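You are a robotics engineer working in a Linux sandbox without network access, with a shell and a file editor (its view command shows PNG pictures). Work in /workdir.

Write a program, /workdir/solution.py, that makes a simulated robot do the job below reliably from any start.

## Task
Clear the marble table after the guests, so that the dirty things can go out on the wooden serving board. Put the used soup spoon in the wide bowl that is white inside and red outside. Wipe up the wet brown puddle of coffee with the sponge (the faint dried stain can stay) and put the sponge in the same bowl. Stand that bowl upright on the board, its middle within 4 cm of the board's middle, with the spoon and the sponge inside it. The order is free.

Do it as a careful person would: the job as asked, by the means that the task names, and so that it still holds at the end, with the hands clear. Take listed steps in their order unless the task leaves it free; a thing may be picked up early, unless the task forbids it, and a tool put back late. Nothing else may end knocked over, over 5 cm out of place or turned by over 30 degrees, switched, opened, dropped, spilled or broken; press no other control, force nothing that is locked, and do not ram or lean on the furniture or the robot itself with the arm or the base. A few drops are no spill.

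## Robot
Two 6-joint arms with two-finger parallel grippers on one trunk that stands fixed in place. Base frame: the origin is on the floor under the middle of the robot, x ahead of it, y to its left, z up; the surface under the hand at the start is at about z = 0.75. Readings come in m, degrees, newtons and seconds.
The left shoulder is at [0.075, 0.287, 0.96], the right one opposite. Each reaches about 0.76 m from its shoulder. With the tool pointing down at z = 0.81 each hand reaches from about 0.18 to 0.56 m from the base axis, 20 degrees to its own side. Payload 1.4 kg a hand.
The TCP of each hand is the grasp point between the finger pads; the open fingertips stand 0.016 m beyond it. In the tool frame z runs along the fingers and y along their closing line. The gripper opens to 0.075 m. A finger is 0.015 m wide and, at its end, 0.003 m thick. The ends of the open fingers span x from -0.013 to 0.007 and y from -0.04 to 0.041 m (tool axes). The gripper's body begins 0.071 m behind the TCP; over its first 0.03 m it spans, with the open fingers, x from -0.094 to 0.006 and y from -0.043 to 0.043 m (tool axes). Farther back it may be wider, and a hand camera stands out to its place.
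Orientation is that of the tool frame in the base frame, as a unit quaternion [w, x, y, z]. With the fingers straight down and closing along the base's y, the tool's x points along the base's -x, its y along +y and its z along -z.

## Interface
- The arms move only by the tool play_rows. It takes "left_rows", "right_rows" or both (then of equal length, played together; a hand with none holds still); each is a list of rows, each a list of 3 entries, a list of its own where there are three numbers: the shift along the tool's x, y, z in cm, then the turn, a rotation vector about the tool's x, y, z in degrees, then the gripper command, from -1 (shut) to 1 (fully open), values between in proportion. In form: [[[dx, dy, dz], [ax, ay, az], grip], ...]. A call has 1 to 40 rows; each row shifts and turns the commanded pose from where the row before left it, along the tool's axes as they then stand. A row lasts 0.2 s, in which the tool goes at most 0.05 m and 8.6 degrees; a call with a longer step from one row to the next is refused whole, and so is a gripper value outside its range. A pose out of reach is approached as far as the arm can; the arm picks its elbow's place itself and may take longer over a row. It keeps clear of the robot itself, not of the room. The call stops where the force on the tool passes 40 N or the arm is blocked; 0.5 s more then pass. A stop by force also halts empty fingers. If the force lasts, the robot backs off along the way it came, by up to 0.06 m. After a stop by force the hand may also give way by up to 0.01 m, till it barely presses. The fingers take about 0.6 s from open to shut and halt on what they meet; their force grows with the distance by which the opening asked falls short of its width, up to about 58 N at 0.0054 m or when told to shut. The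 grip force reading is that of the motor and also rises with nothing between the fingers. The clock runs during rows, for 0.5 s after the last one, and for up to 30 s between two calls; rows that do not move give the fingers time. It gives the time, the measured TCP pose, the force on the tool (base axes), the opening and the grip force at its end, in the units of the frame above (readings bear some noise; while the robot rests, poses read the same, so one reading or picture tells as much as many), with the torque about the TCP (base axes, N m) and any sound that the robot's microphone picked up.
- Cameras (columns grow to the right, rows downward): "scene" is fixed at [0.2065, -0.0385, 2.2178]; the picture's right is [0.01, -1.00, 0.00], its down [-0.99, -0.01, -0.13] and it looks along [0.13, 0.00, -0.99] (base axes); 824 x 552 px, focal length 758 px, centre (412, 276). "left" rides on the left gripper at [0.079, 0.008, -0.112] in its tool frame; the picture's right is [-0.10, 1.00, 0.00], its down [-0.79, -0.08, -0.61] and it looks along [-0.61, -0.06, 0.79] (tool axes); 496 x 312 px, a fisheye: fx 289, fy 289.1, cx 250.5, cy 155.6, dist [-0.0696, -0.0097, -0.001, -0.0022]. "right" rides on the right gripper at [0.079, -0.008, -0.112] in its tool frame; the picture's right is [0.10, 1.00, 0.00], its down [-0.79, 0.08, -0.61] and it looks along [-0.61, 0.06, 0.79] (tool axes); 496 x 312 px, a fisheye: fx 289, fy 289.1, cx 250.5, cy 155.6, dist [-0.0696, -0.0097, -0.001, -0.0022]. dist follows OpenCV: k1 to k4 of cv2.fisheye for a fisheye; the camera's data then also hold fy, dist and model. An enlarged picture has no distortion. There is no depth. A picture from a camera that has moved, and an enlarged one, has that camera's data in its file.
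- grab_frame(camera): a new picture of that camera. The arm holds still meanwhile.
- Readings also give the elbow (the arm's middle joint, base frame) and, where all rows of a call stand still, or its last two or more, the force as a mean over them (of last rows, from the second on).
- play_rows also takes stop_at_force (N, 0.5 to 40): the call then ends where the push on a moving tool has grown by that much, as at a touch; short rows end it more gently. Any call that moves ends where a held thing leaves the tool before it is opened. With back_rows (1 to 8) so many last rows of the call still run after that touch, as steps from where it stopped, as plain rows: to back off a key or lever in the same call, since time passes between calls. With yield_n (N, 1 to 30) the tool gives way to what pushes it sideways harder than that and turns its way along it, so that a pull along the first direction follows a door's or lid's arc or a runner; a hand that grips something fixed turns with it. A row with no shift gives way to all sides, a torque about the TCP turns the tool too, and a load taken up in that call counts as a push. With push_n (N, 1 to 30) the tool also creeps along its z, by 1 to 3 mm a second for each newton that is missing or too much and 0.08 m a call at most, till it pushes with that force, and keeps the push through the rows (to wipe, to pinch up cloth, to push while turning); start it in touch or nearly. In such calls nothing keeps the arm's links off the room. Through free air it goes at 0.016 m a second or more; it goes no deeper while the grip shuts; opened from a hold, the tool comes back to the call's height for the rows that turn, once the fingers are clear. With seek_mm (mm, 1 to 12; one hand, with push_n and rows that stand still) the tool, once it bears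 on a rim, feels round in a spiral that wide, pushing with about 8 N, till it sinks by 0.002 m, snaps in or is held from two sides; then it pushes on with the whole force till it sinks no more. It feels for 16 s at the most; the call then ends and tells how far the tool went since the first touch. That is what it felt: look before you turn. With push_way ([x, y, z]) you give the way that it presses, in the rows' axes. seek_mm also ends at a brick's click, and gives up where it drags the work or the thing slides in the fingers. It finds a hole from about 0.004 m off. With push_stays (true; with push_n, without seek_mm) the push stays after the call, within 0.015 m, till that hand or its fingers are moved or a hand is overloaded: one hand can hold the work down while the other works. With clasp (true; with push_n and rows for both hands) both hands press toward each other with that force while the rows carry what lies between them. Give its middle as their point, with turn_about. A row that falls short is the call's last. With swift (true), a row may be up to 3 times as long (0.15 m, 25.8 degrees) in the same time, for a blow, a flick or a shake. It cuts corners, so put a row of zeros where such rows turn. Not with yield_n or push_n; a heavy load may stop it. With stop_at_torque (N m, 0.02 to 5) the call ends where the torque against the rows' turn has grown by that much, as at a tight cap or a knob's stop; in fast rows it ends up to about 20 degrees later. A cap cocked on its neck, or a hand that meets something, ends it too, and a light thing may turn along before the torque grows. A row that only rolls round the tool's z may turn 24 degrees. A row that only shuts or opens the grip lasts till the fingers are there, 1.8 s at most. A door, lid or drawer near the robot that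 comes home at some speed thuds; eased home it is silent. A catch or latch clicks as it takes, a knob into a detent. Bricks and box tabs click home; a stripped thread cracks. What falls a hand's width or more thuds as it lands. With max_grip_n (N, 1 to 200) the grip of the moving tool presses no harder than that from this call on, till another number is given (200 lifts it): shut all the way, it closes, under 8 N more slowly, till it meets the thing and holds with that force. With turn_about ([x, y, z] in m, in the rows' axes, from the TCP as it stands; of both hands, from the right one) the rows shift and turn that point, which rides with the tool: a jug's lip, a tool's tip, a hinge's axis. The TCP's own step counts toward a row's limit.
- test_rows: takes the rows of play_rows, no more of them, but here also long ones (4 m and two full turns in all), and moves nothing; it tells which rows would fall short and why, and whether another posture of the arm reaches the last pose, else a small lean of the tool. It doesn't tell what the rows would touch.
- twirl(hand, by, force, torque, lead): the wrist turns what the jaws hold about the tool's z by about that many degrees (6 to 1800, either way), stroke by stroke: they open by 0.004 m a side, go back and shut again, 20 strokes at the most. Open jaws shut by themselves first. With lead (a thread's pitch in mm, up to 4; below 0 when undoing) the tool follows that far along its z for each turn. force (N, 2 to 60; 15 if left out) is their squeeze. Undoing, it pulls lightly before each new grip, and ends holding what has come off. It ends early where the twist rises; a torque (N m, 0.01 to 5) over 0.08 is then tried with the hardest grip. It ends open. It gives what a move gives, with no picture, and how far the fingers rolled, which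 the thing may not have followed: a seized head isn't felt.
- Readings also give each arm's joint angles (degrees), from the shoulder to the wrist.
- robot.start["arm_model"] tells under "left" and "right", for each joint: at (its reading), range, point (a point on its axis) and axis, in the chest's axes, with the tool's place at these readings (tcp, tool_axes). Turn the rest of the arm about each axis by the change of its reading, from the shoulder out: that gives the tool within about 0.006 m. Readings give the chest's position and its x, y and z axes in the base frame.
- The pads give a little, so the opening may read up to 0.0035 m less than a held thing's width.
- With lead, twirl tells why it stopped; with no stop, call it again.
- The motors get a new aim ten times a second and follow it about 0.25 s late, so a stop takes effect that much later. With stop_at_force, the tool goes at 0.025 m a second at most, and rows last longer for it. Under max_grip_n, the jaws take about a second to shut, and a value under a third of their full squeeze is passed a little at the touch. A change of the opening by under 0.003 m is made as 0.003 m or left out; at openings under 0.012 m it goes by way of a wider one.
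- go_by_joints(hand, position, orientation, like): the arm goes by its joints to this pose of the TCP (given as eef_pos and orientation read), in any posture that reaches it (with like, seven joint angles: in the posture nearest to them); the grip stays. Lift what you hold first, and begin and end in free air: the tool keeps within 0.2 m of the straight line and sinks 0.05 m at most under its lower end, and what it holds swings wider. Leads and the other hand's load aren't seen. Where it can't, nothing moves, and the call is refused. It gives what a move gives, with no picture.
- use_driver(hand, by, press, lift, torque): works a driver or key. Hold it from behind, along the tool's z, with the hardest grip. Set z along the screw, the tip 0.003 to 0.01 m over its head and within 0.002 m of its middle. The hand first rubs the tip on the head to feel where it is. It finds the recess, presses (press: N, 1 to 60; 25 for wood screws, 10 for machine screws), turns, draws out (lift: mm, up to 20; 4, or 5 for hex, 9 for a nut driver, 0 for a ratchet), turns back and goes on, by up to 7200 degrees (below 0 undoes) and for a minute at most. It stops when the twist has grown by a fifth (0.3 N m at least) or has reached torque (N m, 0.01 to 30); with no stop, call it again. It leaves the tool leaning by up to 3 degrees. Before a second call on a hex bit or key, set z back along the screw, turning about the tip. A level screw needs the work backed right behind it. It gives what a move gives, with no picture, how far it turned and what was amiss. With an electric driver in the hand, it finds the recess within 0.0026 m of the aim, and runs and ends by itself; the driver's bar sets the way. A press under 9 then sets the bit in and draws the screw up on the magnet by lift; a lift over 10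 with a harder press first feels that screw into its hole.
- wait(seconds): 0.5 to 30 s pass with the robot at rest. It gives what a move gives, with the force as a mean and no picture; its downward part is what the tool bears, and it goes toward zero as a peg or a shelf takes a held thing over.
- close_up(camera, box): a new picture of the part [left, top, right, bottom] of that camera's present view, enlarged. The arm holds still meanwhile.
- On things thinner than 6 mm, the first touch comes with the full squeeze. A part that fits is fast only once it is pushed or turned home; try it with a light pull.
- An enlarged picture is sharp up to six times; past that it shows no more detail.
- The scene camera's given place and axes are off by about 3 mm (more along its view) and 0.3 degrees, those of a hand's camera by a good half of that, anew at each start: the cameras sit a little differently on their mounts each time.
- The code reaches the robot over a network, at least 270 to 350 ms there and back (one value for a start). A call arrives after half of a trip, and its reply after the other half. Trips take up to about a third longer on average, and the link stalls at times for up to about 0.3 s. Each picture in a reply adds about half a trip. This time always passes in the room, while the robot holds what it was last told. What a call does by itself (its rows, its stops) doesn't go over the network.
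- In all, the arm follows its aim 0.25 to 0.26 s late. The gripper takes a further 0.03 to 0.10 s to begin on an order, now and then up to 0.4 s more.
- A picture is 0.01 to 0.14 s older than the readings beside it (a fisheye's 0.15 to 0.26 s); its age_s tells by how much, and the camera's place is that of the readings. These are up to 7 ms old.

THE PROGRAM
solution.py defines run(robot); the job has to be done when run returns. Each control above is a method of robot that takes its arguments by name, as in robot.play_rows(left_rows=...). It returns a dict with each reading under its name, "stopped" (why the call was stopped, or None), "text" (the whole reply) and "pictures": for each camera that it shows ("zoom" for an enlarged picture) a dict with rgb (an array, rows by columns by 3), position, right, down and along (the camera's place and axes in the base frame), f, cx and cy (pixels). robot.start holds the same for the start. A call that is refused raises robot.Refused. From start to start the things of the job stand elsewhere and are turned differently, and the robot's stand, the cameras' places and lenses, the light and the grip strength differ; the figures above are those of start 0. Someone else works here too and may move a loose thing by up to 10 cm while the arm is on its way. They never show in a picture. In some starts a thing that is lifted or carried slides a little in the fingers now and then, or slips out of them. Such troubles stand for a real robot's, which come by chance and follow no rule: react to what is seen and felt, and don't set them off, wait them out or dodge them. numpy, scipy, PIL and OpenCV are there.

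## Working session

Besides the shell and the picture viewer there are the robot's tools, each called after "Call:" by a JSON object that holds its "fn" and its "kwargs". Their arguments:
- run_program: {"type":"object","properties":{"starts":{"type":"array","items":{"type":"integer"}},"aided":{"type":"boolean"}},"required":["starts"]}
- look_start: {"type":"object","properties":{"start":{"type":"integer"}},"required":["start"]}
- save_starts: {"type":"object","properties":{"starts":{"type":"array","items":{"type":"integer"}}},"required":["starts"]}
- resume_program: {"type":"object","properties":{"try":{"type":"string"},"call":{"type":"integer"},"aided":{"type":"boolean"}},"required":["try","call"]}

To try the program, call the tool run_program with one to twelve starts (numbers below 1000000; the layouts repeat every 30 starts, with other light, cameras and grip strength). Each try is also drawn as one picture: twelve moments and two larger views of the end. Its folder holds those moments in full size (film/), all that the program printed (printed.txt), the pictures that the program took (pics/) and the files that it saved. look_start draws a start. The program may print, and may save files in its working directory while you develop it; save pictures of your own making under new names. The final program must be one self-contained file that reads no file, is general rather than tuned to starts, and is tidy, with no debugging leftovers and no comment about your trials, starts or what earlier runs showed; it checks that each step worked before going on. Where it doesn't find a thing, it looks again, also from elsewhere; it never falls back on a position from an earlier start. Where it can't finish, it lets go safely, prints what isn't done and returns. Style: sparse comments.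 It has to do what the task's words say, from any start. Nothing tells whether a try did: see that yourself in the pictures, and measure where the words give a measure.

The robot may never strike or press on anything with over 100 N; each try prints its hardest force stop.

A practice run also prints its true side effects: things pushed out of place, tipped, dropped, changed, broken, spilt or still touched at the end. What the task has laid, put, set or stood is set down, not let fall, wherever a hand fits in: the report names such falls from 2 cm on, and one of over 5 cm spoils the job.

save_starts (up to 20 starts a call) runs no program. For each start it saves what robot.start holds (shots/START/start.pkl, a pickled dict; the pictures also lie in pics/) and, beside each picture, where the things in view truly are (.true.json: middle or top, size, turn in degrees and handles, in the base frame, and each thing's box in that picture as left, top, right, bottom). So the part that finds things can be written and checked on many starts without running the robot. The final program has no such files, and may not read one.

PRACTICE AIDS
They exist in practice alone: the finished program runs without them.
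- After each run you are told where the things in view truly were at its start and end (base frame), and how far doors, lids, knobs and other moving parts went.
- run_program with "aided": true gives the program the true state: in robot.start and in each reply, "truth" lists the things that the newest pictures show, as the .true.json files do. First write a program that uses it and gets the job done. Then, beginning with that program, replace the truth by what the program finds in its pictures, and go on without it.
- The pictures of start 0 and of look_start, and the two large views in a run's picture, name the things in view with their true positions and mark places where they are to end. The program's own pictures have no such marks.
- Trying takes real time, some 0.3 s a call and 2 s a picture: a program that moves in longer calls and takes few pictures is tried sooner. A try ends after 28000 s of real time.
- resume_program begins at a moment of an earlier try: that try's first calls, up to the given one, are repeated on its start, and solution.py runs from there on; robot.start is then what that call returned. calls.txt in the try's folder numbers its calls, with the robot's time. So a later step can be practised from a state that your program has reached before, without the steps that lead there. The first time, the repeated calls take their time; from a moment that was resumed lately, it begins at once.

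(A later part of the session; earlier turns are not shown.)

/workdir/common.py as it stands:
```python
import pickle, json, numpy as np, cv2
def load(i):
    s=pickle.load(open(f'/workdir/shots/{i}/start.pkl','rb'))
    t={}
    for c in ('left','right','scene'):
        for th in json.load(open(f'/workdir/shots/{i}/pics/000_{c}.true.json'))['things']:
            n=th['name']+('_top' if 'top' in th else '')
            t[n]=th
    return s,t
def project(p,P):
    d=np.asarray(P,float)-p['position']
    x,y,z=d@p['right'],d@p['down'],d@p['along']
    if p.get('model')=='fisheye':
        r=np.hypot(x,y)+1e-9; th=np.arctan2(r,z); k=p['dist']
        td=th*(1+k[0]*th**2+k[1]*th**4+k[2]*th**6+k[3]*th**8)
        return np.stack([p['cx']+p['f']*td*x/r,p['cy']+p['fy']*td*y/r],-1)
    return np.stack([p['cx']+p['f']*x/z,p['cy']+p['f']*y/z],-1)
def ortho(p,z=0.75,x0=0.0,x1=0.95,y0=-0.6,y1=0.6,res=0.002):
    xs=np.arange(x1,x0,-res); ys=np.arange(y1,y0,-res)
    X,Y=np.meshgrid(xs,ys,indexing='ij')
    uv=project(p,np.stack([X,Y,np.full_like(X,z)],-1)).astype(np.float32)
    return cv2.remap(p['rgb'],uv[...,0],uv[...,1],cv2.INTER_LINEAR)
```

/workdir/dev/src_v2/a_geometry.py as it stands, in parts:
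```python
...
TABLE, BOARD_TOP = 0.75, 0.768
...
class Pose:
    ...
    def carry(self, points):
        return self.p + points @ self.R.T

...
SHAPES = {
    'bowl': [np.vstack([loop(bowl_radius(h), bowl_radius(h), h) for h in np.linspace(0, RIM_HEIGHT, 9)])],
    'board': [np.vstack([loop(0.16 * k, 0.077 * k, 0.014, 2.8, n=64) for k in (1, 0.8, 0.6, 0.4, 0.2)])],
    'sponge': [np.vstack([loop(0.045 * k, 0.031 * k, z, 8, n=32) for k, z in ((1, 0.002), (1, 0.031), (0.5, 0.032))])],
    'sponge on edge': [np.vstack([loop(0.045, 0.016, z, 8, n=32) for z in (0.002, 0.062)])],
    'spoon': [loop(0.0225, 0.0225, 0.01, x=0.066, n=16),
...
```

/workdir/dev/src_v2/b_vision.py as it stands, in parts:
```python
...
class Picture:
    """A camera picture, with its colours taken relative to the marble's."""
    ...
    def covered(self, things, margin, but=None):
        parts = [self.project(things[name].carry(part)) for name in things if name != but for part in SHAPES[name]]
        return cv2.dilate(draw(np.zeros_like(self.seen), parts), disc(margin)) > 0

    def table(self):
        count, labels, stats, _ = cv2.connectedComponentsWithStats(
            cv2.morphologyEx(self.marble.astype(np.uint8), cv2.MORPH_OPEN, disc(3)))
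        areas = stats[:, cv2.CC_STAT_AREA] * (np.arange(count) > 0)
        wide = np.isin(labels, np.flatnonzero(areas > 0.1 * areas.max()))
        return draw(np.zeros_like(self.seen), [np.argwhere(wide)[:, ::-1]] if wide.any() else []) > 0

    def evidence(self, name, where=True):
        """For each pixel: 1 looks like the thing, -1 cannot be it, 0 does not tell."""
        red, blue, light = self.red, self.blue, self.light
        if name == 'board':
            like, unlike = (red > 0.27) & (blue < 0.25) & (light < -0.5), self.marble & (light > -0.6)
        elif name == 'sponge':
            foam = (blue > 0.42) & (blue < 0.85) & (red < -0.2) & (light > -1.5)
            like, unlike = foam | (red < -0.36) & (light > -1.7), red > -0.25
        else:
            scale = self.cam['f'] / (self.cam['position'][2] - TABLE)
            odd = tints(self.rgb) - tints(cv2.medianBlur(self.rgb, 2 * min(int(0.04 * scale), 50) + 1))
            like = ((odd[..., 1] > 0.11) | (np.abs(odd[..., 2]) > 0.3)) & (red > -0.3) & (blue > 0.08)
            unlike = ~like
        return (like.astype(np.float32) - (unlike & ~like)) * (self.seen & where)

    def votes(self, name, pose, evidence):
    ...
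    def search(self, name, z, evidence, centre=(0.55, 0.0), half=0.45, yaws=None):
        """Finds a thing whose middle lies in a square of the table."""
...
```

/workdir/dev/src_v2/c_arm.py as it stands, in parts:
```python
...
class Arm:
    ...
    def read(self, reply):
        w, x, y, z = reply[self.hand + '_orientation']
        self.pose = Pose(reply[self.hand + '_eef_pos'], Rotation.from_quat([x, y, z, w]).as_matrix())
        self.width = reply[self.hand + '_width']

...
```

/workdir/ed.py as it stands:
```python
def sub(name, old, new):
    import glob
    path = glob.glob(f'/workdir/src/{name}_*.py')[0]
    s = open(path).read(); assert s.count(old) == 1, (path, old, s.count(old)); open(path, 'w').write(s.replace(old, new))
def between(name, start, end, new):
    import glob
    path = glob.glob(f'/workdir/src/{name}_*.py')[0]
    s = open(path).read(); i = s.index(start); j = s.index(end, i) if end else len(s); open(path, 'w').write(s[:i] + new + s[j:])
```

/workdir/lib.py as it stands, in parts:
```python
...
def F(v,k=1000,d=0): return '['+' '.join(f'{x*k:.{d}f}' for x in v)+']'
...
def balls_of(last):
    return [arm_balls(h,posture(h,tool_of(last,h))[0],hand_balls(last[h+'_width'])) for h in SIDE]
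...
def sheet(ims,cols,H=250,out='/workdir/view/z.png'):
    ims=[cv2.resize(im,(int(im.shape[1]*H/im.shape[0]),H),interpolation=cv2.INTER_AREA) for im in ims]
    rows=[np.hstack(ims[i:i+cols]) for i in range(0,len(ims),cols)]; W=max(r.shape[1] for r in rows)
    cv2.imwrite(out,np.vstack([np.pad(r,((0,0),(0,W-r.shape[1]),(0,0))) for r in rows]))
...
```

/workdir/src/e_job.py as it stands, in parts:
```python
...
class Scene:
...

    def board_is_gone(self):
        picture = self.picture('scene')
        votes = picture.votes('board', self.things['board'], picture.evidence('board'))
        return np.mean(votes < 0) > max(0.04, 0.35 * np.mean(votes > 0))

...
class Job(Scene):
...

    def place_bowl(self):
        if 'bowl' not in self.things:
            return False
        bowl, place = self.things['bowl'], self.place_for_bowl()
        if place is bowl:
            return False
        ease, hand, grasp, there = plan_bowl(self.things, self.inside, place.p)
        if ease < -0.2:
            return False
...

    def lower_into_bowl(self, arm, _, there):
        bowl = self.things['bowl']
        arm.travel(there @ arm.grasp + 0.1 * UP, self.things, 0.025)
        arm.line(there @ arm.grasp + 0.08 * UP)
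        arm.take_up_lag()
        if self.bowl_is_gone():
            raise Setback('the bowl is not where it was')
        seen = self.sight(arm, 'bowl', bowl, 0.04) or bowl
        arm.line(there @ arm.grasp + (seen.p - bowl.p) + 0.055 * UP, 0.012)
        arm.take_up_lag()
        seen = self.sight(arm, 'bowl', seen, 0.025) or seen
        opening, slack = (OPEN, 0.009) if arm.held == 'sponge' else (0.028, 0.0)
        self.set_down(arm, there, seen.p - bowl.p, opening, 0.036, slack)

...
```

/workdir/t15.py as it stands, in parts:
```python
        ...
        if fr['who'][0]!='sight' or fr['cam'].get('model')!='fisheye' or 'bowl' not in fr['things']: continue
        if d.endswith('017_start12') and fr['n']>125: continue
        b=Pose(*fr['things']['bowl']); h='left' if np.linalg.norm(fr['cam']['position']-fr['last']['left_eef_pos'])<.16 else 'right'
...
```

View /workdir/view/z.png

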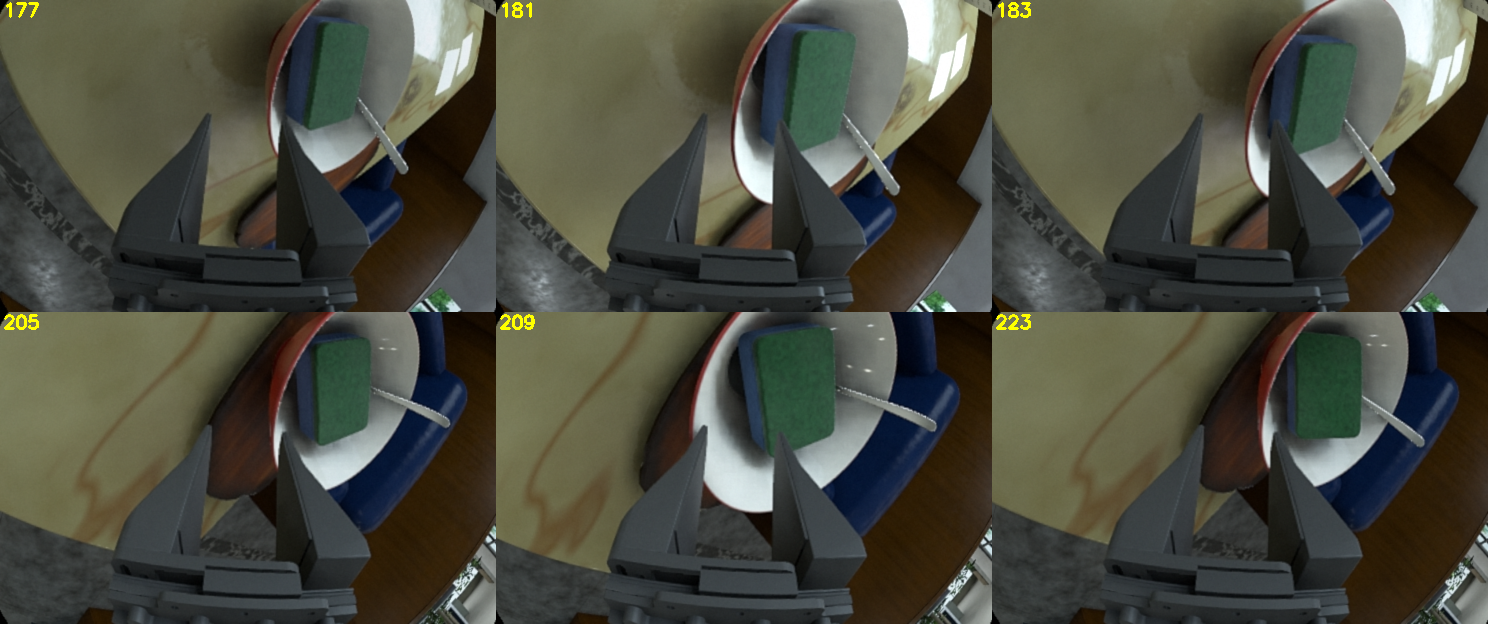

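```bash
cd /workdir && sed -n 190,200p runs/020_start42/calls.txt | cut -c1-400; grep -rh "out of reach" runs/*/calls.txt | head; grep -rh "fell short" runs/*/printed.txt | grep -v '^#' | sort | uniq -c | sort -rn | cut -c1-200; python3 - <<'E'
import pickle,glob
seen=set()
for d in sorted(glob.glob('/workdir/runs/0*')):
    try: fr=pickle.load(open(d+'/frames.pkl','rb'))
    except Exception: continue
    for f in fr:
        t=f['last'].get('text','')
        if 'reach' in t or 'short' in t: 
            print(d,f['n'],t[:600]); 
E
```

```text
190 348.8 s play_rows
191 350.4 s play_rows
192 352.1 s play_rows
193 352.5 s grab_frame
194 354.9 s play_rows
195 356.9 s play_rows
196 358.9 s play_rows
197 360.2 s play_rows
198 362.2 s play_rows
199 366.1 s play_rows
200 366.4 s grab_frame
      3 the right arm fell short (out of reach)
      2 the right arm fell short (stopped in row 4 (right hand): the held thing left the tool; the commanded pose is now the measured one)
      1 the right arm fell short (stopped in row 8 (right hand): the held thing left the tool; the commanded pose is now the measured one)
      1 the right arm fell short (stopped in row 5 (right hand): the held thing left the tool; the commanded pose is now the measured one)
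      1 the right arm fell short (stopped in row 1 (right hand): the held thing left the tool; the commanded pose is now the measured one)
/workdir/runs/015_start1 104 time: 194.9
left_eef_pos: [0.2863, 0.4366, 1.0284]
left_orientation: [-0.001, -0.298, 0.955, -0.002]
left_ft_force: [-3.2, -1.3, -2.8]
left_ft_torque: [-0.01, 0.01, -0.02]
left_width: 0.0
left_grip_force: 37.9
left_joint angles: [-31.7, 9.1, 0.0, 83.8, 87.4, 89.8, 3.0]
left_elbow: [0.1119, 0.3319, 1.2208]
left hand out of reach, approached as far as the arm can: row 4 (row 4: joint 4 at its end (1 is at the shoulder); short by 0.019 m and 2.0 degrees)
right_eef_pos: [0.1992, -0.4483, 0.9985]
right_orientation: [0.0, 0.39, 0.921, 0.0]
right_ft_force: [1.7, -0.9, 0.9]
right_ft_torque: [0.01, -0.
/workdir/runs/015_start1 106 time: 196.3
left_eef_pos: [0.2815, 0.4452, 1.0306]
left_orientation: [0.001, -0.309, 0.951, -0.001]
left_ft_force: [-3.5, -2.1, -3.6]
left_ft_torque: [0.02, -0.02, -0.02]
left_width: 0.0
left_grip_force: 37.6
left_joint angles: [-33.7, 9.0, 0.0, 83.4, 87.6, 89.8, 2.3]
left_elbow: [0.111, 0.3341, 1.2209]
left hand out of reach, approached as far as the arm can: row 1 (row 1: joint 4 at its end (1 is at the shoulder); short by 0.025 m and 2.0 degrees)
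right_eef_pos: [0.1992, -0.4483, 0.9985]
right_orientation: [0.0, 0.39, 0.921, 0.0]
right_ft_force: [1.1, -1.2, 0.0]
right_ft_torque: [0.06, 0.0, 
/workdir/runs/015_start1 118 time: 223.3
left_eef_pos: [0.2948, 0.4369, 1.0282]
left_orientation: [0.001, -0.288, 0.958, -0.005]
left_ft_force: [-3.0, -2.0, -2.8]
left_ft_torque: [0.01, -0.06, -0.01]
left_width: 0.0
left_grip_force: 37.5
left_joint angles: [-31.0, 10.5, 0.0, 82.1, 87.4, 89.4, 2.5]
left_elbow: [0.1179, 0.3351, 1.22]
left hand out of reach, approached as far as the arm can: row 4 (row 4: joint 4 at its end (1 is at the shoulder); short by 0.011 m and 1.0 degrees)
right_eef_pos: [0.1988, -0.4482, 0.9985]
right_orientation: [-0.001, 0.39, 0.921, 0.0]
right_ft_force: [1.0, 0.3, 0.3]
right_ft_torque: [0.0, -0.0
/workdir/runs/015_start1 120 time: 224.8
left_eef_pos: [0.2903, 0.445, 1.0302]
left_orientation: [0.004, -0.299, 0.954, -0.004]
left_ft_force: [-2.0, -2.3, -2.6]
left_ft_torque: [0.01, -0.04, 0.0]
left_width: 0.0
left_grip_force: 37.8
left_joint angles: [-32.9, 10.4, 0.0, 81.7, 87.6, 89.4, 2.0]
left_elbow: [0.1171, 0.337, 1.2201]
left hand out of reach, approached as far as the arm can: row 1 (row 1: joint 4 at its end (1 is at the shoulder); short by 0.025 m and 2.0 degrees)
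right_eef_pos: [0.1988, -0.4482, 0.9985]
right_orientation: [-0.001, 0.39, 0.921, 0.0]
right_ft_force: [1.1, -0.4, 0.4]
right_ft_torque: [0.03, -0.0
/workdir/runs/015_start1 147 time: 281.8
left_eef_pos: [0.2901, 0.4368, 1.029]
left_orientation: [0.001, -0.299, 0.954, -0.005]
left_ft_force: [-2.9, -1.2, -2.7]
left_ft_torque: [-0.01, -0.04, -0.04]
left_width: 0.0
left_grip_force: 37.6
left_joint angles: [-31.6, 9.8, 0.0, 82.8, 87.6, 89.5, 3.2]
left_elbow: [0.1149, 0.3342, 1.2198]
left hand out of reach, approached as far as the arm can: row 4 (row 4: joint 4 at its end (1 is at the shoulder); short by 0.016 m and 2.0 degrees)
right_eef_pos: [0.1982, -0.4479, 0.9987]
right_orientation: [0.0, 0.39, 0.921, 0.0]
right_ft_force: [0.0, -0.5, 0.8]
right_ft_torque: [0.0, -0.06
/workdir/runs/015_start1 149 time: 283.3
left_eef_pos: [0.2849, 0.445, 1.0292]
left_orientation: [0.001, -0.307, 0.952, -0.003]
left_ft_force: [-0.2, -1.8, -2.0]
left_ft_torque: [0.04, -0.03, 0.04]
left_width: 0.0
left_grip_force: 37.4
left_joint angles: [-33.5, 9.6, 0.0, 82.8, 87.5, 89.6, 2.3]
left_elbow: [0.1139, 0.3349, 1.2201]
left hand out of reach, approached as far as the arm can: row 1 (row 1: joint 4 at its end (1 is at the shoulder); short by 0.026 m and 2.0 degrees)
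right_eef_pos: [0.1982, -0.4478, 0.9987]
right_orientation: [0.0, 0.39, 0.921, 0.0]
right_ft_force: [0.9, 0.2, 0.1]
right_ft_torque: [0.0, 0.0, 0.0
/workdir/runs/015_start12 107 time: 187.1
left_eef_pos: [0.2897, 0.4359, 1.029]
left_orientation: [0.001, -0.299, 0.954, -0.003]
left_ft_force: [-4.8, -2.1, -4.3]
left_ft_torque: [0.01, -0.04, -0.07]
left_width: 0.0681
left_grip_force: 0.1
left_joint angles: [-31.4, 9.4, 0.0, 83.2, 87.4, 89.6, 3.4]
left_elbow: [0.114, 0.3329, 1.2199]
left hand out of reach, approached as far as the arm can: row 4 (row 4: joint 4 at its end (1 is at the shoulder); short by 0.018 m and 2.0 degrees)
right_eef_pos: [0.1984, -0.4469, 0.9994]
right_orientation: [0.0, 0.388, 0.922, 0.003]
right_ft_force: [0.3, -0.4, -0.1]
right_ft_torque: [-0.03,
/workdir/runs/015_start12 114 time: 199.3
left_eef_pos: [0.1994, 0.4518, 1.0017]
left_orientation: [0.003, -0.389, 0.921, 0.003]
left_ft_force: [1.3, -1.4, -0.2]
left_ft_torque: [-0.05, -0.02, 0.01]
left_width: 0.0681
left_grip_force: 0.0
left_joint angles: [-46.9, -5.1, 0.0, 104.4, 80.2, 90.2, -1.1]
left_elbow: [0.0581, 0.2971, 1.223]
right_eef_pos: [0.2954, -0.4325, 1.0294]
right_orientation: [0.003, 0.292, 0.957, 0.002]
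right_ft_force: [-5.2, 2.0, -2.6]
right_ft_torque: [-0.02, -0.04, 0.08]
right_width: 0.075
right_grip_force: 0.0
right_joint angles: [-30.1, 10.0, 0.0, 82.4, 87.4, 89.7, 3.7]
right_elbow: [0.1169, -0.333
/workdir/runs/015_start12 116 time: 200.9
left_eef_pos: [0.1994, 0.4518, 1.0017]
left_orientation: [0.003, -0.389, 0.921, 0.003]
left_ft_force: [0.6, -0.5, 0.8]
left_ft_torque: [-0.03, -0.01, 0.02]
left_width: 0.0681
left_grip_force: 0.0
left_joint angles: [-46.9, -5.1, 0.0, 104.4, 80.2, 90.2, -1.1]
left_elbow: [0.0581, 0.2971, 1.223]
right_eef_pos: [0.2901, -0.4409, 1.0303]
right_orientation: [0.002, 0.3, 0.954, 0.002]
right_ft_force: [-1.9, 1.4, -1.6]
right_ft_torque: [-0.01, -0.05, -0.04]
right_width: 0.075
right_grip_force: 0.0
right_joint angles: [-32.1, 10.0, 0.0, 82.1, 87.7, 89.7, 2.8]
right_elbow: [0.1161, -0.335, 
/workdir/runs/015_start12 143 time: 253.1
left_eef_pos: [0.2857, 0.4404, 1.0298]
left_orientation: [0.0, -0.298, 0.954, 0.003]
left_ft_force: [-3.9, -0.5, -2.0]
left_ft_torque: [0.01, -0.03, -0.07]
left_width: 0.0681
left_grip_force: 0.1
left_joint angles: [-32.1, 9.2, 0.0, 83.3, 87.5, 90.3, 2.6]
left_elbow: [0.1129, 0.3329, 1.2209]
left hand out of reach, approached as far as the arm can: row 4 (row 4: joint 4 at its end (1 is at the shoulder); short by 0.018 m and 2.0 degrees)
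right_eef_pos: [0.1931, -0.4578, 0.9726]
right_orientation: [0.012, 0.39, 0.92, 0.026]
right_ft_force: [1.7, -2.6, 1.5]
right_ft_torque: [-0.06, 0
/workdir/runs/015_start12 150 time: 265.6
left_eef_pos: [0.2002, 0.4508, 1.0002]
left_orientation: [0.003, -0.392, 0.92, -0.002]
left_ft_force: [2.2, 1.4, 1.4]
left_ft_torque: [-0.03, 0.05, 0.03]
left_width: 0.0681
left_grip_force: 0.1
left_joint angles: [-47.1, -4.9, 0.0, 104.6, 80.1, 89.7, -1.0]
left_elbow: [0.058, 0.298, 1.2231]
right_eef_pos: [0.2883, -0.4362, 1.029]
right_orientation: [-0.003, 0.301, 0.954, -0.001]
right_ft_force: [-3.9, 2.3, -3.1]
right_ft_torque: [-0.01, -0.02, 0.01]
right_width: 0.0456
right_grip_force: 0.1
right_joint angles: [-31.4, 9.4, 0.0, 83.2, 87.6, 90.2, 3.6]
right_elbow: [0.114, -0.3329, 1
/workdir/runs/015_start12 152 time: 267.2
left_eef_pos: [0.2001, 0.4507, 1.0002]
left_orientation: [0.003, -0.392, 0.92, -0.002]
left_ft_force: [2.9, 1.6, 2.0]
left_ft_torque: [-0.05, 0.05, 0.06]
left_width: 0.0681
left_grip_force: 0.1
left_joint angles: [-47.2, -4.9, 0.0, 104.6, 80.1, 89.7, -1.0]
left_elbow: [0.058, 0.298, 1.2231]
right_eef_pos: [0.2825, -0.4456, 1.0292]
right_orientation: [-0.001, 0.31, 0.951, 0.001]
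right_ft_force: [-1.4, 0.7, -1.7]
right_ft_torque: [-0.06, 0.02, -0.03]
right_width: 0.0456
right_grip_force: 0.1
right_joint angles: [-33.6, 9.5, 0.0, 83.1, 87.6, 89.9, 2.4]
right_elbow: [0.1131, -0.3351, 1
```

```bash
cd /workdir && cat > t18.py <<'E'
import re,glob,numpy as np
# seen versus true offset between bowl and board in surveys where the bowl is on the board
out=[]
for d in sorted(glob.glob('runs/0[12]*')):
    T={}
    try: lines=open(d+'/printed.txt').read().split('\n')
    except Exception: continue
    for l in lines:
        if ' pic ' in l:
            for m in re.finditer(r'(\w+)\[(-?\d+) (-?\d+) (-?\d+)\]',l): T[m[1]]=np.array([int(m[k]) for k in (2,3,4)])
        if l.startswith('== survey') and 'bowl' in T and 'board' in T:
            S={m[1]:np.array([int(m[k]) for k in (2,3,4)]) for m in re.finditer(r"'(\w+)': \('\[(-?\d+) (-?\d+) (-?\d+)\]",l)}
            if 'bowl' in S and 'board' in S and S['bowl'][2]>760:
                s=(S['bowl']-S['board'])[:2]; t=(T['bowl']-T['board'])[:2]
                out.append((np.linalg.norm(s-t),d[5:],s,t,(S['board']-T['board'])[:2],(S['bowl']-T['bowl'])[:2]))
out.sort(key=lambda r:-r[0])
print(len(out),np.percentile([o[0] for o in out],[50,90,99]))
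for o in out[:14]: print(o)
E
python3 t18.py
```

```text
173 [ 6.40312424 10.19803903 11.40175425]
(np.float64(11.40175425099138), '015_start1', array([5, 8]), array([-6,  5]), array([-9, -7]), array([ 2, -4]))
(np.float64(11.40175425099138), '015_start1', array([5, 8]), array([-6,  5]), array([-9, -7]), array([ 2, -4]))
(np.float64(11.40175425099138), '015_start1', array([5, 8]), array([-6,  5]), array([-9, -7]), array([ 2, -4]))
(np.float64(11.180339887498949), '018_start6', array([ 0, 11]), array([-5,  1]), array([-4, -6]), array([1, 4]))
(np.float64(10.198039027185569), '015_start1', array([4, 7]), array([-6,  5]), array([-8, -6]), array([ 2, -4]))
(np.float64(10.198039027185569), '015_start1', array([4, 7]), array([-6,  5]), array([-8, -6]), array([ 2, -4]))
(np.float64(10.198039027185569), '015_start1', array([4, 7]), array([-6,  5]), array([-8, -6]), array([ 2, -4]))
(np.float64(10.198039027185569), '015_start1', array([4, 7]), array([-6,  5]), array([-8, -6]), array([ 2, -4]))
(np.float64(10.198039027185569), '015_start1', array([4, 7]), array([-6,  5]), array([-8, -6]), array([ 2, -4]))
(np.float64(10.198039027185569), '015_start1', array([4, 7]), array([-6,  5]), array([-8, -6]), array([ 2, -4]))
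(np.float64(10.198039027185569), '015_start1', array([4, 7]), array([-6,  5]), array([-8, -6]), array([ 2, -4]))
(np.float64(10.198039027185569), '015_start1', array([4, 7]), array([-6,  5]), array([-8, -6]), array([ 2, -4]))
(np.float64(10.198039027185569), '015_start1', array([4, 7]), array([-6,  5]), array([-8, -6]), array([ 2, -4]))
(np.float64(10.198039027185569), '015_start1', array([4, 7]), array([-6,  5]), array([-8, -6]), array([ 2, -4]))
```

```bash
cd /workdir && cat > t18.py <<'E'
import re,glob,numpy as np
out={}
for d in sorted(glob.glob('runs/0[12]*')):
    T={}; 
    try: lines=open(d+'/printed.txt').read().split('\n')
    except Exception: continue
    first=None
    for l in lines:
        if ' pic ' in l:
            for m in re.finditer(r'(\w+)\[(-?\d+) (-?\d+) (-?\d+)\](?:t\d+y(-?\d+))?',l): T[m[1]]=np.array([int(m[k]) for k in (2,3,4)]+[int(m[5] or 0)])
        if l.startswith('== survey') and 'bowl' in T and 'board' in T:
            S={m[1]:np.array([int(m[k]) for k in (2,3,4,5)]) for m in re.finditer(r"'(\w+)': \('\[(-?\d+) (-?\d+) (-?\d+)\]', (-?\d+)",l)}
            if 'bowl' in S and 'board' in S:
                eb,ew=(S['board']-T['board'])[:2],(S['bowl']-T['bowl'])[:2]
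                if first is None: first=(eb,ew)
                if S['bowl'][2]>760: out[d[5:]]=(first,eb,ew,T['board'],S['board'][3])
for k,(f,eb,ew,tb,yaw) in out.items():
    if not k.startswith(('017','018','019','020')): continue
    a=np.radians(tb[3]); R=np.array([[np.cos(a),np.sin(a)],[-np.sin(a),np.cos(a)]])
    print(k,'board',tb,'yaw seen',yaw,'first board/bowl err',f[0],f[1],'| end',eb,ew,'rel',ew-eb,'rel in board frame',(R@(ew-eb)).round())
E
python3 t18.py
```

```text
017_start0 board [ 520 -222  759  176] yaw seen -2 first board/bowl err [-4 -9] [ 2 -7] | end [-4 -9] [ 2 -7] rel [6 2] rel in board frame [-6. -2.]
017_start1 board [ 446 -249  759    2] yaw seen 3 first board/bowl err [-5 -7] [ 0 -6] | end [-8 -6] [ 1 -5] rel [9 1] rel in board frame [9. 1.]
017_start10 board [ 408 -333  759  -33] yaw seen 147 first board/bowl err [-5  4] [-1  3] | end [-9  6] [-2  2] rel [ 7 -4] rel in board frame [8. 0.]
017_start16 board [ 547 -239  759  149] yaw seen 148 first board/bowl err [-3 -1] [2 0] | end [-3 -1] [2 0] rel [5 1] rel in board frame [-4. -3.]
017_start9 board [ 404 -256  759   12] yaw seen 12 first board/bowl err [-3 -3] [ 6 -2] | end [-4 -3] [ 6 -2] rel [10  1] rel in board frame [10. -1.]
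018_start11 board [ 522 -252  759  169] yaw seen 170 first board/bowl err [ 0 -4] [ 2 -5] | end [-1 -6] [ 2 -3] rel [3 3] rel in board frame [-2. -4.]
018_start12 board [ 730 -114  759 -125] yaw seen 55 first board/bowl err [-6 -9] [-3 -7] | end [-7 -9] [-5 -7] rel [2 2] rel in board frame [-3.  0.]
018_start13 board [ 448 -256  759 -172] yaw seen 7 first board/bowl err [1 1] [4 0] | end [-2  1] [4 0] rel [ 6 -1] rel in board frame [-6.  2.]
018_start14 board [ 534 -349  759  -17] yaw seen 164 first board/bowl err [2 0] [ 4 -2] | end [ 1 -3] [4 0] rel [3 3] rel in board frame [2. 4.]
018_start15 board [ 556 -204  759    6] yaw seen 5 first board/bowl err [-5 -1] [-1  0] | end [-6  0] [-1  0] rel [5 0] rel in board frame [ 5. -1.]
018_start17 board [ 395 -220  759   -9] yaw seen 172 first board/bowl err [-6 -4] [ 3 -4] | end [-5 -6] [ 4 -5] rel [9 1] rel in board frame [9. 2.]
018_start2 board [ 528 -264  759   -1] yaw seen 0 first board/bowl err [ 7 -1] [ 9 -1] | end [ 4 -2] [10 -1] rel [6 1] rel in board frame [6. 1.]
018_start3 board [ 417 -249  759   18] yaw seen 21 first board/bowl err [-13  -3] [-3 -1] | end [-11  -5] [-3 -1] rel [8 4] rel in board frame [9. 1.]
018_start4 board [ 522 -304  759   19] yaw seen 20 first board/bowl err [-9  2] [-5  5] | end [-10   2] [-4  5] rel [6 3] rel in board frame [7. 1.]
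018_start5 board [ 551 -219  759    8] yaw seen 7 first board/bowl err [-5  4] [0 2] | end [-5  4] [0 2] rel [ 5 -2] rel in board frame [ 5. -3.]
018_start6 board [ 624 -173  759   43] yaw seen 46 first board/bowl err [-2  3] [-1  1] | end [-4 -4] [1 4] rel [5 8] rel in board frame [9. 2.]
018_start8 board [ 520 -247  759  171] yaw seen 171 first board/bowl err [-1  2] [4 0] | end [-1  1] [5 0] rel [ 6 -1] rel in board frame [-6.  0.]
020_start13 board [ 448 -256  759 -172] yaw seen 7 first board/bowl err [1 1] [4 0] | end [-2  1] [4 0] rel [ 6 -1] rel in board frame [-6.  2.]
020_start14 board [ 534 -349  759  -17] yaw seen 163 first board/bowl err [2 0] [ 4 -2] | end [ 1 -2] [ 4 -1] rel [3 1] rel in board frame [3. 2.]
020_start18 board [ 575 -237  759   12] yaw seen 10 first board/bowl err [ 0 11] [ 2 11] | end [ 0 11] [ 4 11] rel [4 0] rel in board frame [ 4. -1.]
020_start31 board [ 446 -249  759    2] yaw seen 2 first board/bowl err [0 1] [4 2] | end [-2 -1] [4 0] rel [6 1] rel in board frame [6. 1.]
020_start33 board [ 417 -249  759   18] yaw seen 18 first board/bowl err [-9 -9] [ 3 -5] | end [-7 -8] [ 1 -6] rel [8 2] rel in board frame [ 8. -1.]
020_start36 board [ 624 -172  759   43] yaw seen 46 first board/bowl err [-10   0] [-6  1] | end [-10  -6] [-6  1] rel [4 7] rel in board frame [8. 2.]
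020_start37 board [ 414 -205  759  171] yaw seen 175 first board/bowl err [-7  3] [-3  2] | end [-11  -1] [-4  2] rel [7 3] rel in board frame [-6. -4.]
020_start40 board [ 408 -333  759  -33] yaw seen 147 first board/bowl err [-7  2] [-3 -1] | end [-8  3] [-4 -2] rel [ 4 -5] rel in board frame [ 6. -2.]
020_start42 board [ 754 -125  759 -127] yaw seen 51 first board/bowl err [-5 -6] [-5 -4] | end [-4 -8] [-3 -5] rel [1 3] rel in board frame [-3. -1.]
020_start43 board [ 448 -256  759 -172] yaw seen 8 first board/bowl err [-7  0] [-2 -2] | end [-10  -2] [-3 -1] rel [7 1] rel in board frame [-7. -0.]
020_start46 board [ 547 -239  759  149] yaw seen 147 first board/bowl err [-1 -3] [5 1] | end [-2 -6] [ 5 -1] rel [7 5] rel in board frame [-3. -8.]
020_start8 board [ 520 -247  759  171] yaw seen 172 first board/bowl err [0 2] [4 0] | end [-2  1] [4 0] rel [ 6 -1] rel in board frame [-6.  0.]
```

```bash
cd /workdir && cat > t19.py <<'E'
from lib import *
from common import load
ims=[]
for i in (3,9,17,10,2,12):
    s,t=load(i); P=Picture(s['pictures']['scene'])
    ev=P.evidence('board',P.table()); pose,sure=P.search('board',TABLE,ev)
    b=t['board'] if 'board' in t else [v for k,v in t.items() if 'board' in k][0]
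    print(i,F(pose.p[:2]-np.array(b['centre'][:2])),b['size'],b.get('yaw'))
    c=P.project(pose.p).astype(int); im=P.cam['rgb'][...,::-1].copy(); e=((ev+1)*127).astype(np.uint8)
    k=4; x0,y0=c[0]-70,c[1]-100
    big=cv2.resize(im[y0:y0+200,x0:x0+140],None,fx=k,fy=k,interpolation=cv2.INTER_CUBIC)
    big=np.clip(big*1.6,0,255).astype(np.uint8)
    pts=(P.project(pose.carry(SHAPES['board'][0]))-(x0,y0)+.5)*k
    cv2.polylines(big,[cv2.convexHull(pts.astype(np.int32))],True,(0,255,255),1)
    ims.append(big); ims.append(cv2.cvtColor(cv2.resize(e[y0:y0+200,x0:x0+140],None,fx=k,fy=k,interpolation=0),cv2.COLOR_GRAY2BGR))
sheet(ims,6,420)
E
python3 t19.py
```

```text
Traceback (most recent call last):
  File "/workdir/t19.py", line 8, in <module>
    print(i,F(pose.p[:2]-np.array(b['centre'][:2])),b['size'],b.get('yaw'))
                                  ~^^^^^^^^^^
KeyError: 'centre'
```

View /workdir/view/z.png

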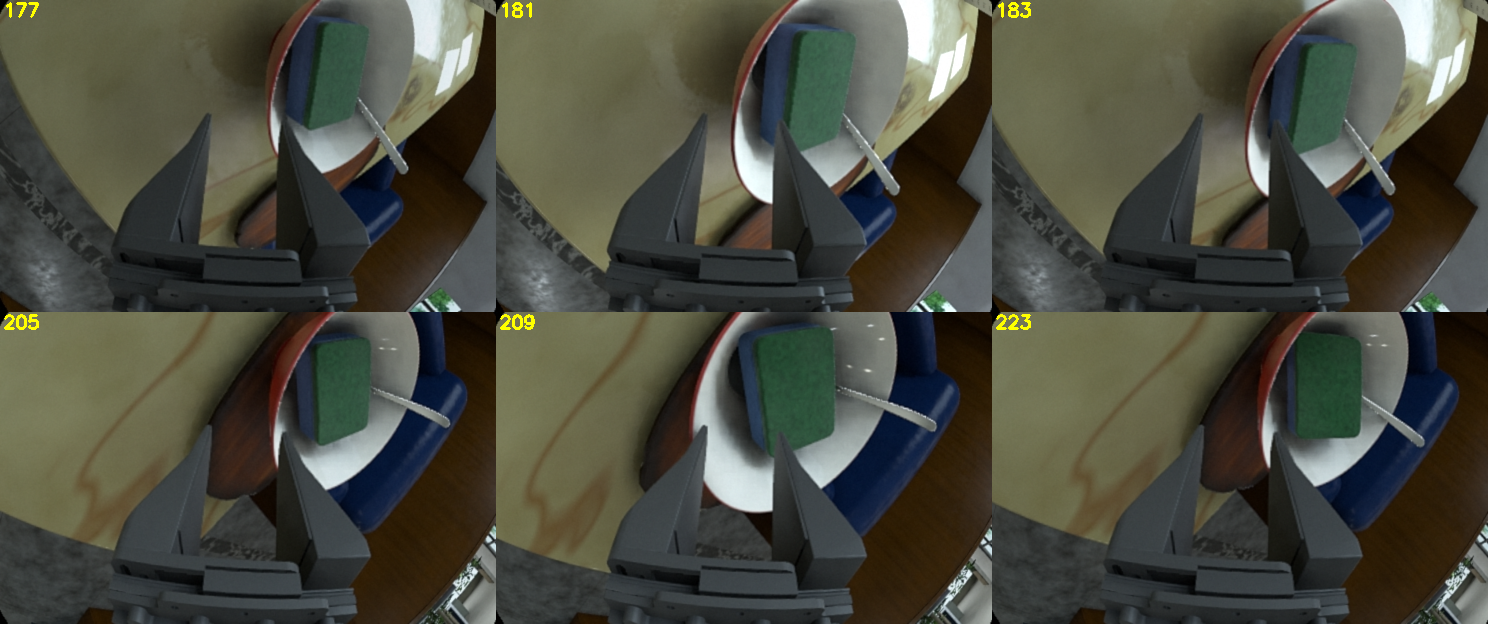

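```bash
cd /workdir && python3 - <<'E'
from common import load
s,t=load(3)
for k,v in t.items(): print(k,v)
E
sed -n 1,30p t4.py
```

```text
soup spoon {'name': 'soup spoon', 'centre': [0.36, 0.072, 0.759], 'size': [0.177, 0.045, 0.018], 'yaw': 55.0, 'tilt': 0, 'foot_top_z': [0.75, 0.768], 'handles': [[0.346, 0.052, 0.759]], 'box': [443, 264, 494, 346]}
noodle bowl {'name': 'noodle bowl', 'centre': [0.579, 0.045, 0.792], 'size': [0.19, 0.187, 0.085], 'yaw': -2.0, 'tilt': 0, 'foot_top_z': [0.75, 0.835], 'box': [333, 335, 449, 452]}
sponge {'name': 'sponge', 'centre': [0.582, 0.217, 0.766], 'corners': [[0.614, 0.174, 0.753], [0.634, 0.231, 0.767], [0.55, 0.26, 0.779], [0.53, 0.203, 0.767]], 'top_z': 0.782, 'box': [446, 419, 511, 484]}
wooden serving board_top {'name': 'wooden serving board', 'top': [0.417, -0.249, 0.768], 'size': [0.26, 0.12], 'yaw': 18.0}
wooden serving board {'name': 'wooden serving board', 'centre': [0.417, -0.249, 0.759], 'size': [0.32, 0.154, 0.018], 'yaw': 18.0, 'tilt': 0, 'foot_top_z': [0.75, 0.768], 'box': [256, 175, 353, 326]}
import time
from common import load
exec(''.join(open(f'src/{f}.py').read() for f in ('a_geometry','b_vision','c_arm','d_plan')))
def things_of(i):
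    s,t=load(i); T={}
    for name,key in (('bowl','noodle bowl'),('board','wooden serving board'),('sponge','sponge'),('spoon','soup spoon')):
        v=t[key]
        if name=='sponge':
            k=np.array(v['corners'])[:,:2]; d=max((k[1]-k[0],k[2]-k[1]),key=np.linalg.norm); y=np.arctan2(d[1],d[0])
        else: y=np.radians(v['yaw'])
        T[name]=standing(*v['centre'][:2],TABLE,y if name!='bowl' else 0)
    return T
if __name__=='__main__':
  for i in range(20):
    T=things_of(i); t0=time.time()
    b=plan_bowl(T,(*T['board'].p[:2],BOARD_TOP))
    s0=plan_spoon(T,T['bowl'])
    g0=best_of(sponge_grasps(T,T['sponge']))
    T0=dict(T,spoon=s0[3]) if s0[3] else T
    p0=max(plan_sponge_in_bowl(T0,h,g)[0] for h in SIDE for g,_ in grasps_from_above((0,0,.011),(0,15,30)))
    T1=dict(T,bowl=standing(*T['board'].p[:2],BOARD_TOP))
    s1=plan_spoon(T1,T1['bowl'])
    g1=best_of(sponge_grasps(T1,T['sponge']))
    T1=dict(T1,spoon=s1[3]) if s1[3] else T1
    p1=max(plan_sponge_in_bowl(T1,h,g)[0] for h in SIDE for g,_ in grasps_from_above((0,0,.011),(0,15,30)))
    print(f"{i:2d} bowl {b[0]:.2f} {b[1]} | in place r{min(apart(foot(h),T['bowl'].p) for h in SIDE):.2f}: spoon {s0[0]:.2f} {s0[1]} spongegrasp {g0[0]:.2f} put {p0:.2f} | on board r{apart(foot('right'),T['board'].p):.2f}: spoon {s1[0]:.2f} {s1[1]} grasp {g1[0]:.2f} {g1[1]} put {p1:.2f} {time.time()-t0:.1f}s")
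```

```bash
cd /workdir && sed -i "s/b=t\['board'\] if.*/b=t['wooden serving board']/" t19.py && python3 t19.py
```

```text
3 [-11 -3] [0.32, 0.154, 0.018] 18.0
9 [-3 -2] [0.32, 0.154, 0.018] 12.0
17 [-4 -2] [0.32, 0.154, 0.018] -9.0
10 [-6 5] [0.32, 0.154, 0.018] -33.0
2 [7 -1] [0.32, 0.154, 0.018] -1.0
12 [-5 -9] [0.32, 0.154, 0.018] -125.0
```

View /workdir/view/z.png

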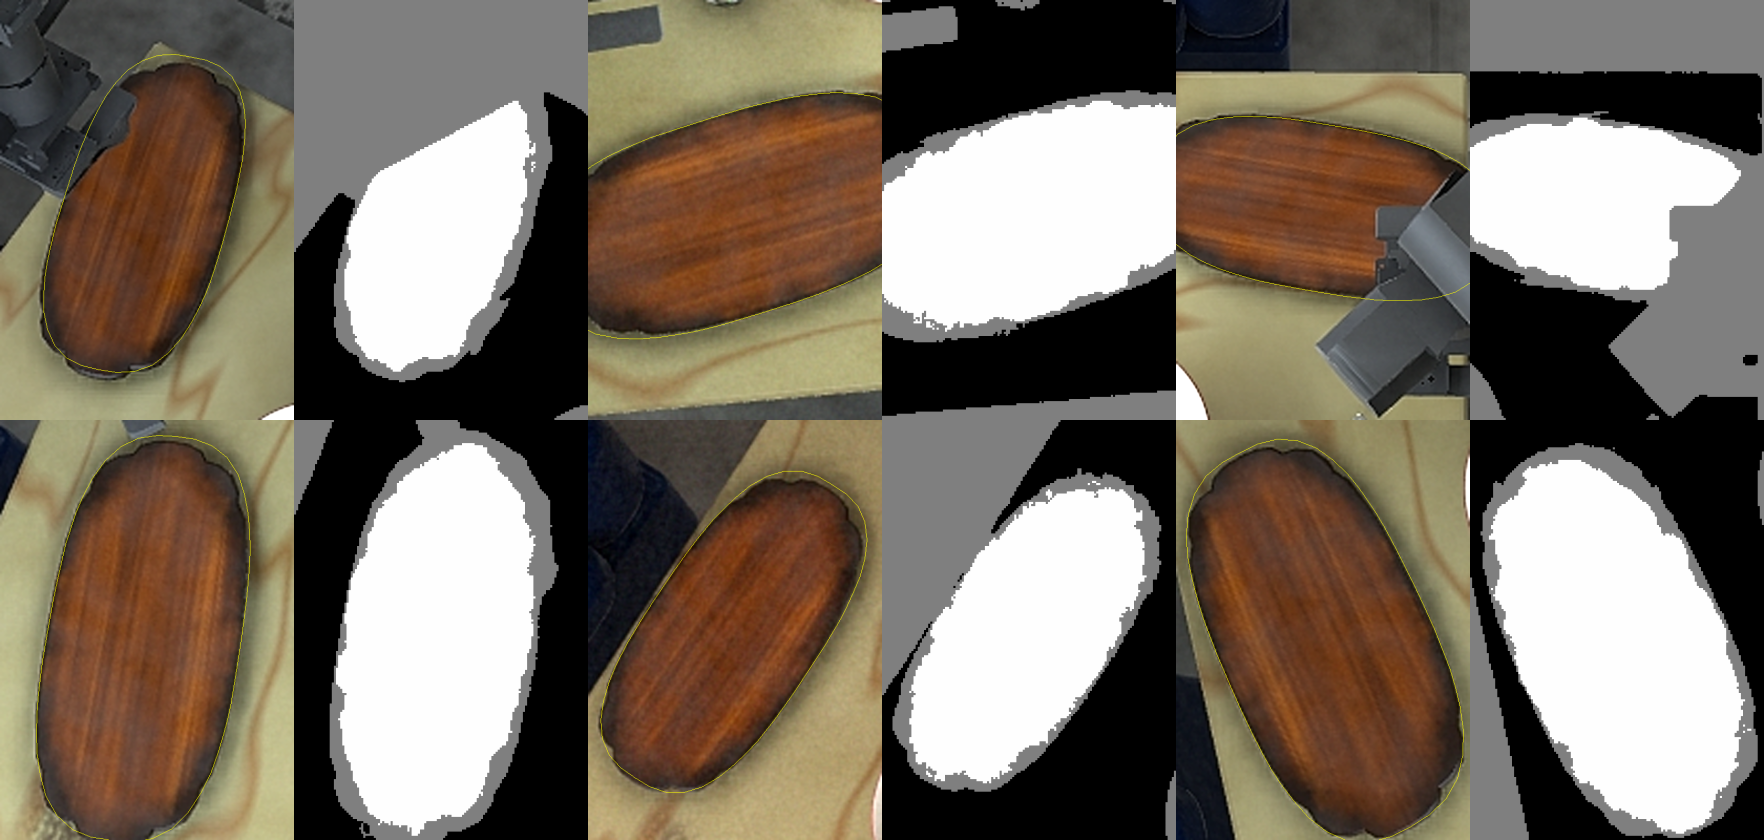

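```bash
cd /workdir && cat > t19.py <<'E'
from lib import *
rows=[]
for d in sorted(glob.glob('runs/01[78]*')+glob.glob('runs/02*')):
    try: frs=pickle.load(open(d+'/frames.pkl','rb'))
    except Exception: continue
    sv=[f for f in frs if f['who'][0]=='survey' and f['cam']['rgb'].shape[1]==824 and f['cam']['f']<900 and 'board' in f['truth'] and 'bowl' in f['truth']]
    for fr in (sv[0],sv[-1]) if sv else ():
        P=Picture(fr['cam'],balls_of(fr['last'])); T=fr['truth']
        bowl=P.bowl(T['bowl']['centre'][2]-.042,T['bowl']['centre'],.03)[0]; eb=bowl.p[:2]-T['bowl']['centre'][:2]
        where=P.table()&~P.covered({'bowl':bowl},3); r=[]
        wood=(P.red>.27)&(P.blue<.25)&(P.light<-.5); m=P.seen&where
        def ev(like,unlike): return (like.astype(np.float32)-(unlike&~like))*m
        for e in (P.evidence('board',where),cv2.GaussianBlur(P.evidence('board',where),(0,0),3),ev(wood|(P.light<-1.2),P.marble),ev(wood|(P.light<-.9),P.marble),ev(wood|(P.light<-1.2),P.light>-1.2)):
            pose,sure=P.search('board',TABLE,e); r.append(np.r_[1000*(pose.p[:2]-T['board']['centre'][:2]-eb),sure])
        rows.append(r)
rows=np.array(rows); print(rows.shape)
for k in range(rows.shape[1]):
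    for part in (0,1):
        e=rows[part::2,k]; print(k,part,'mean',e[:,:2].mean(0).round(1),'sd',e[:,:2].std(0).round(1),'max',np.linalg.norm(e[:,:2],axis=1).max().round(1),'sure',np.sort(e[:,2])[:3].round(2))
E
python3 t19.py
```

```text
(34, 5, 3)
0 0 mean [-4.3  0.2] sd [3.3 2.2] max 11.4 sure [0.95 0.95 0.97]
0 1 mean [-5.8 -0.4] sd [1.6 2.4] max 9.2 sure [0.59 0.61 0.64]
1 0 mean [-4.5 -0.2] sd [3.3 2.2] max 11.5 sure [0.94 0.94 0.95]
1 1 mean [-5.9 -1.4] sd [2.2 2.3] max 11.0 sure [0.57 0.57 0.6 ]
2 0 mean [-1.2 -0.2] sd [2.7 1.1] max 7.4 sure [0.92 0.92 0.92]
2 1 mean [-1.8 -0.7] sd [1.9 1.1] max 5.0 sure [0.76 0.78 0.78]
3 0 mean [-1.4  0.1] sd [1.9 1.1] max 5.2 sure [0.92 0.92 0.92]
3 1 mean [-1.6 -0. ] sd [1.5 1.3] max 3.6 sure [0.78 0.8  0.81]
4 0 mean [-3.7 -0.3] sd [4.4 2.4] max 15.7 sure [0.78 0.78 0.78]
4 1 mean [-1.9 -1.6] sd [2.8 1.9] max 7.0 sure [0.56 0.6  0.6 ]
```

```bash
cd /workdir && cp -r src dev/src_v3 && python3 - <<'E'
from ed import *
sub('b',"like, unlike = (red > 0.27) & (blue < 0.25) & (light < -0.5), self.marble & (light > -0.6)","like, unlike = (red > 0.27) & (blue < 0.25) & (light < -0.5) | (light < -0.9), self.marble")
E
cat > t20.py <<'E'
from lib import *
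# gathers all hand views of the bowl into one pickle
views=[]
for d in sorted(glob.glob('runs/0*')):
    try: frs=pickle.load(open(d+'/frames.pkl','rb'))
    except Exception: continue
    for fr in frs:
        if fr['who'][0]=='board_is_gone' and 'board' in fr['things']:
            P=Picture(fr['cam'],balls_of(fr['last'])); v=P.votes('board',Pose(*fr['things']['board']),P.evidence('board'))
            print(d[5:],fr['n'],f'neg {np.mean(v<0):.2f} pos {np.mean(v>0):.2f}',F(fr['things']['board'][0][:2]-fr['truth']['board']['centre'][:2]) if 'board' in fr['truth'] else '',end=' | ')
        if fr['who'][0]!='sight' or fr['cam'].get('model')!='fisheye' or 'bowl' not in fr['things']: continue
        if d.endswith('017_start12') and fr['n']>125: continue
        if not (fr['who'][1]=='lower_into_bowl' or fr['who'][2]=='place_bowl'): continue
        fr['id']=d[5:].replace('_start','/')+':'+str(fr['n']); views.append(fr)
print(len(views)); pickle.dump(views,open('dev/bowl_views.pkl','wb'))
E
python3 t20.py
```

```text
015_start1 22 neg 0.01 pos 0.24 [-5 -7] | 015_start12 131 neg 0.03 pos 0.28 [-5 -9] | 015_start19 22 neg 0.01 pos 0.42 [-9 -11] | 017_start0 20 neg 0.01 pos 0.13 [-3 -7] | 017_start1 22 neg 0.01 pos 0.24 [-5 -7] | 017_start10 23 neg 0.03 pos 0.37 [-5 4] | 017_start16 21 neg 0.01 pos 0.32 [-1 1] | 017_start9 21 neg 0.01 pos 0.21 [-3 -3] | 018_start11 21 neg 0.02 pos 0.44 [0 -4] | 018_start12 203 neg 0.02 pos 0.26 [-5 -9] | 018_start13 21 neg 0.01 pos 0.33 [1 1] | 018_start14 21 neg 0.02 pos 0.21 [2 -0] | 018_start14 41 neg 0.01 pos 0.19 [2 -3] | 018_start15 21 neg 0.02 pos 0.24 [-4 -0] | 018_start17 21 neg 0.00 pos 0.24 [-6 -4] | 018_start2 21 neg 0.02 pos 0.29 [7 -1] | 018_start3 22 neg 0.00 pos 0.50 [-13 -3] | 018_start4 22 neg 0.02 pos 0.31 [-9 2] | 018_start5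 21 neg 0.01 pos 0.24 [-3 3] | 018_start6 32 neg 0.01 pos 0.18 [-2 3] | 018_start6 57 neg 0.02 pos 0.15 [-24 -15] | 018_start6 76 neg 0.01 pos 0.15 [-3 4] | 018_start8 29 neg 0.01 pos 0.29 [-1 2] | 020_start13 21 neg 0.01 pos 0.34 [1 1] | 020_start14 21 neg 0.01 pos 0.19 [2 -0] | 020_start18 20 neg 0.02 pos 0.20 [-0 12] | 020_start31 22 neg 0.00 pos 0.21 [-0 1] | 020_start33 32 neg 0.00 pos 0.24 [-7 -8] | 020_start36 21 neg 0.02 pos 0.35 [-10 -3] | 020_start37 21 neg 0.01 pos 0.31 [-7 3] | 020_start40 21 neg 0.02 pos 0.44 [-7 2] | 020_start42 193 neg 0.06 pos 0.22 [-29 5] | 020_start43 21 neg 0.01 pos 0.35 [-7 -0] | 020_start46 21 neg 0.01 pos 0.32 [1 0] | 020_start8 30 neg 0.01 pos 0.42 [0 2] | 224
```

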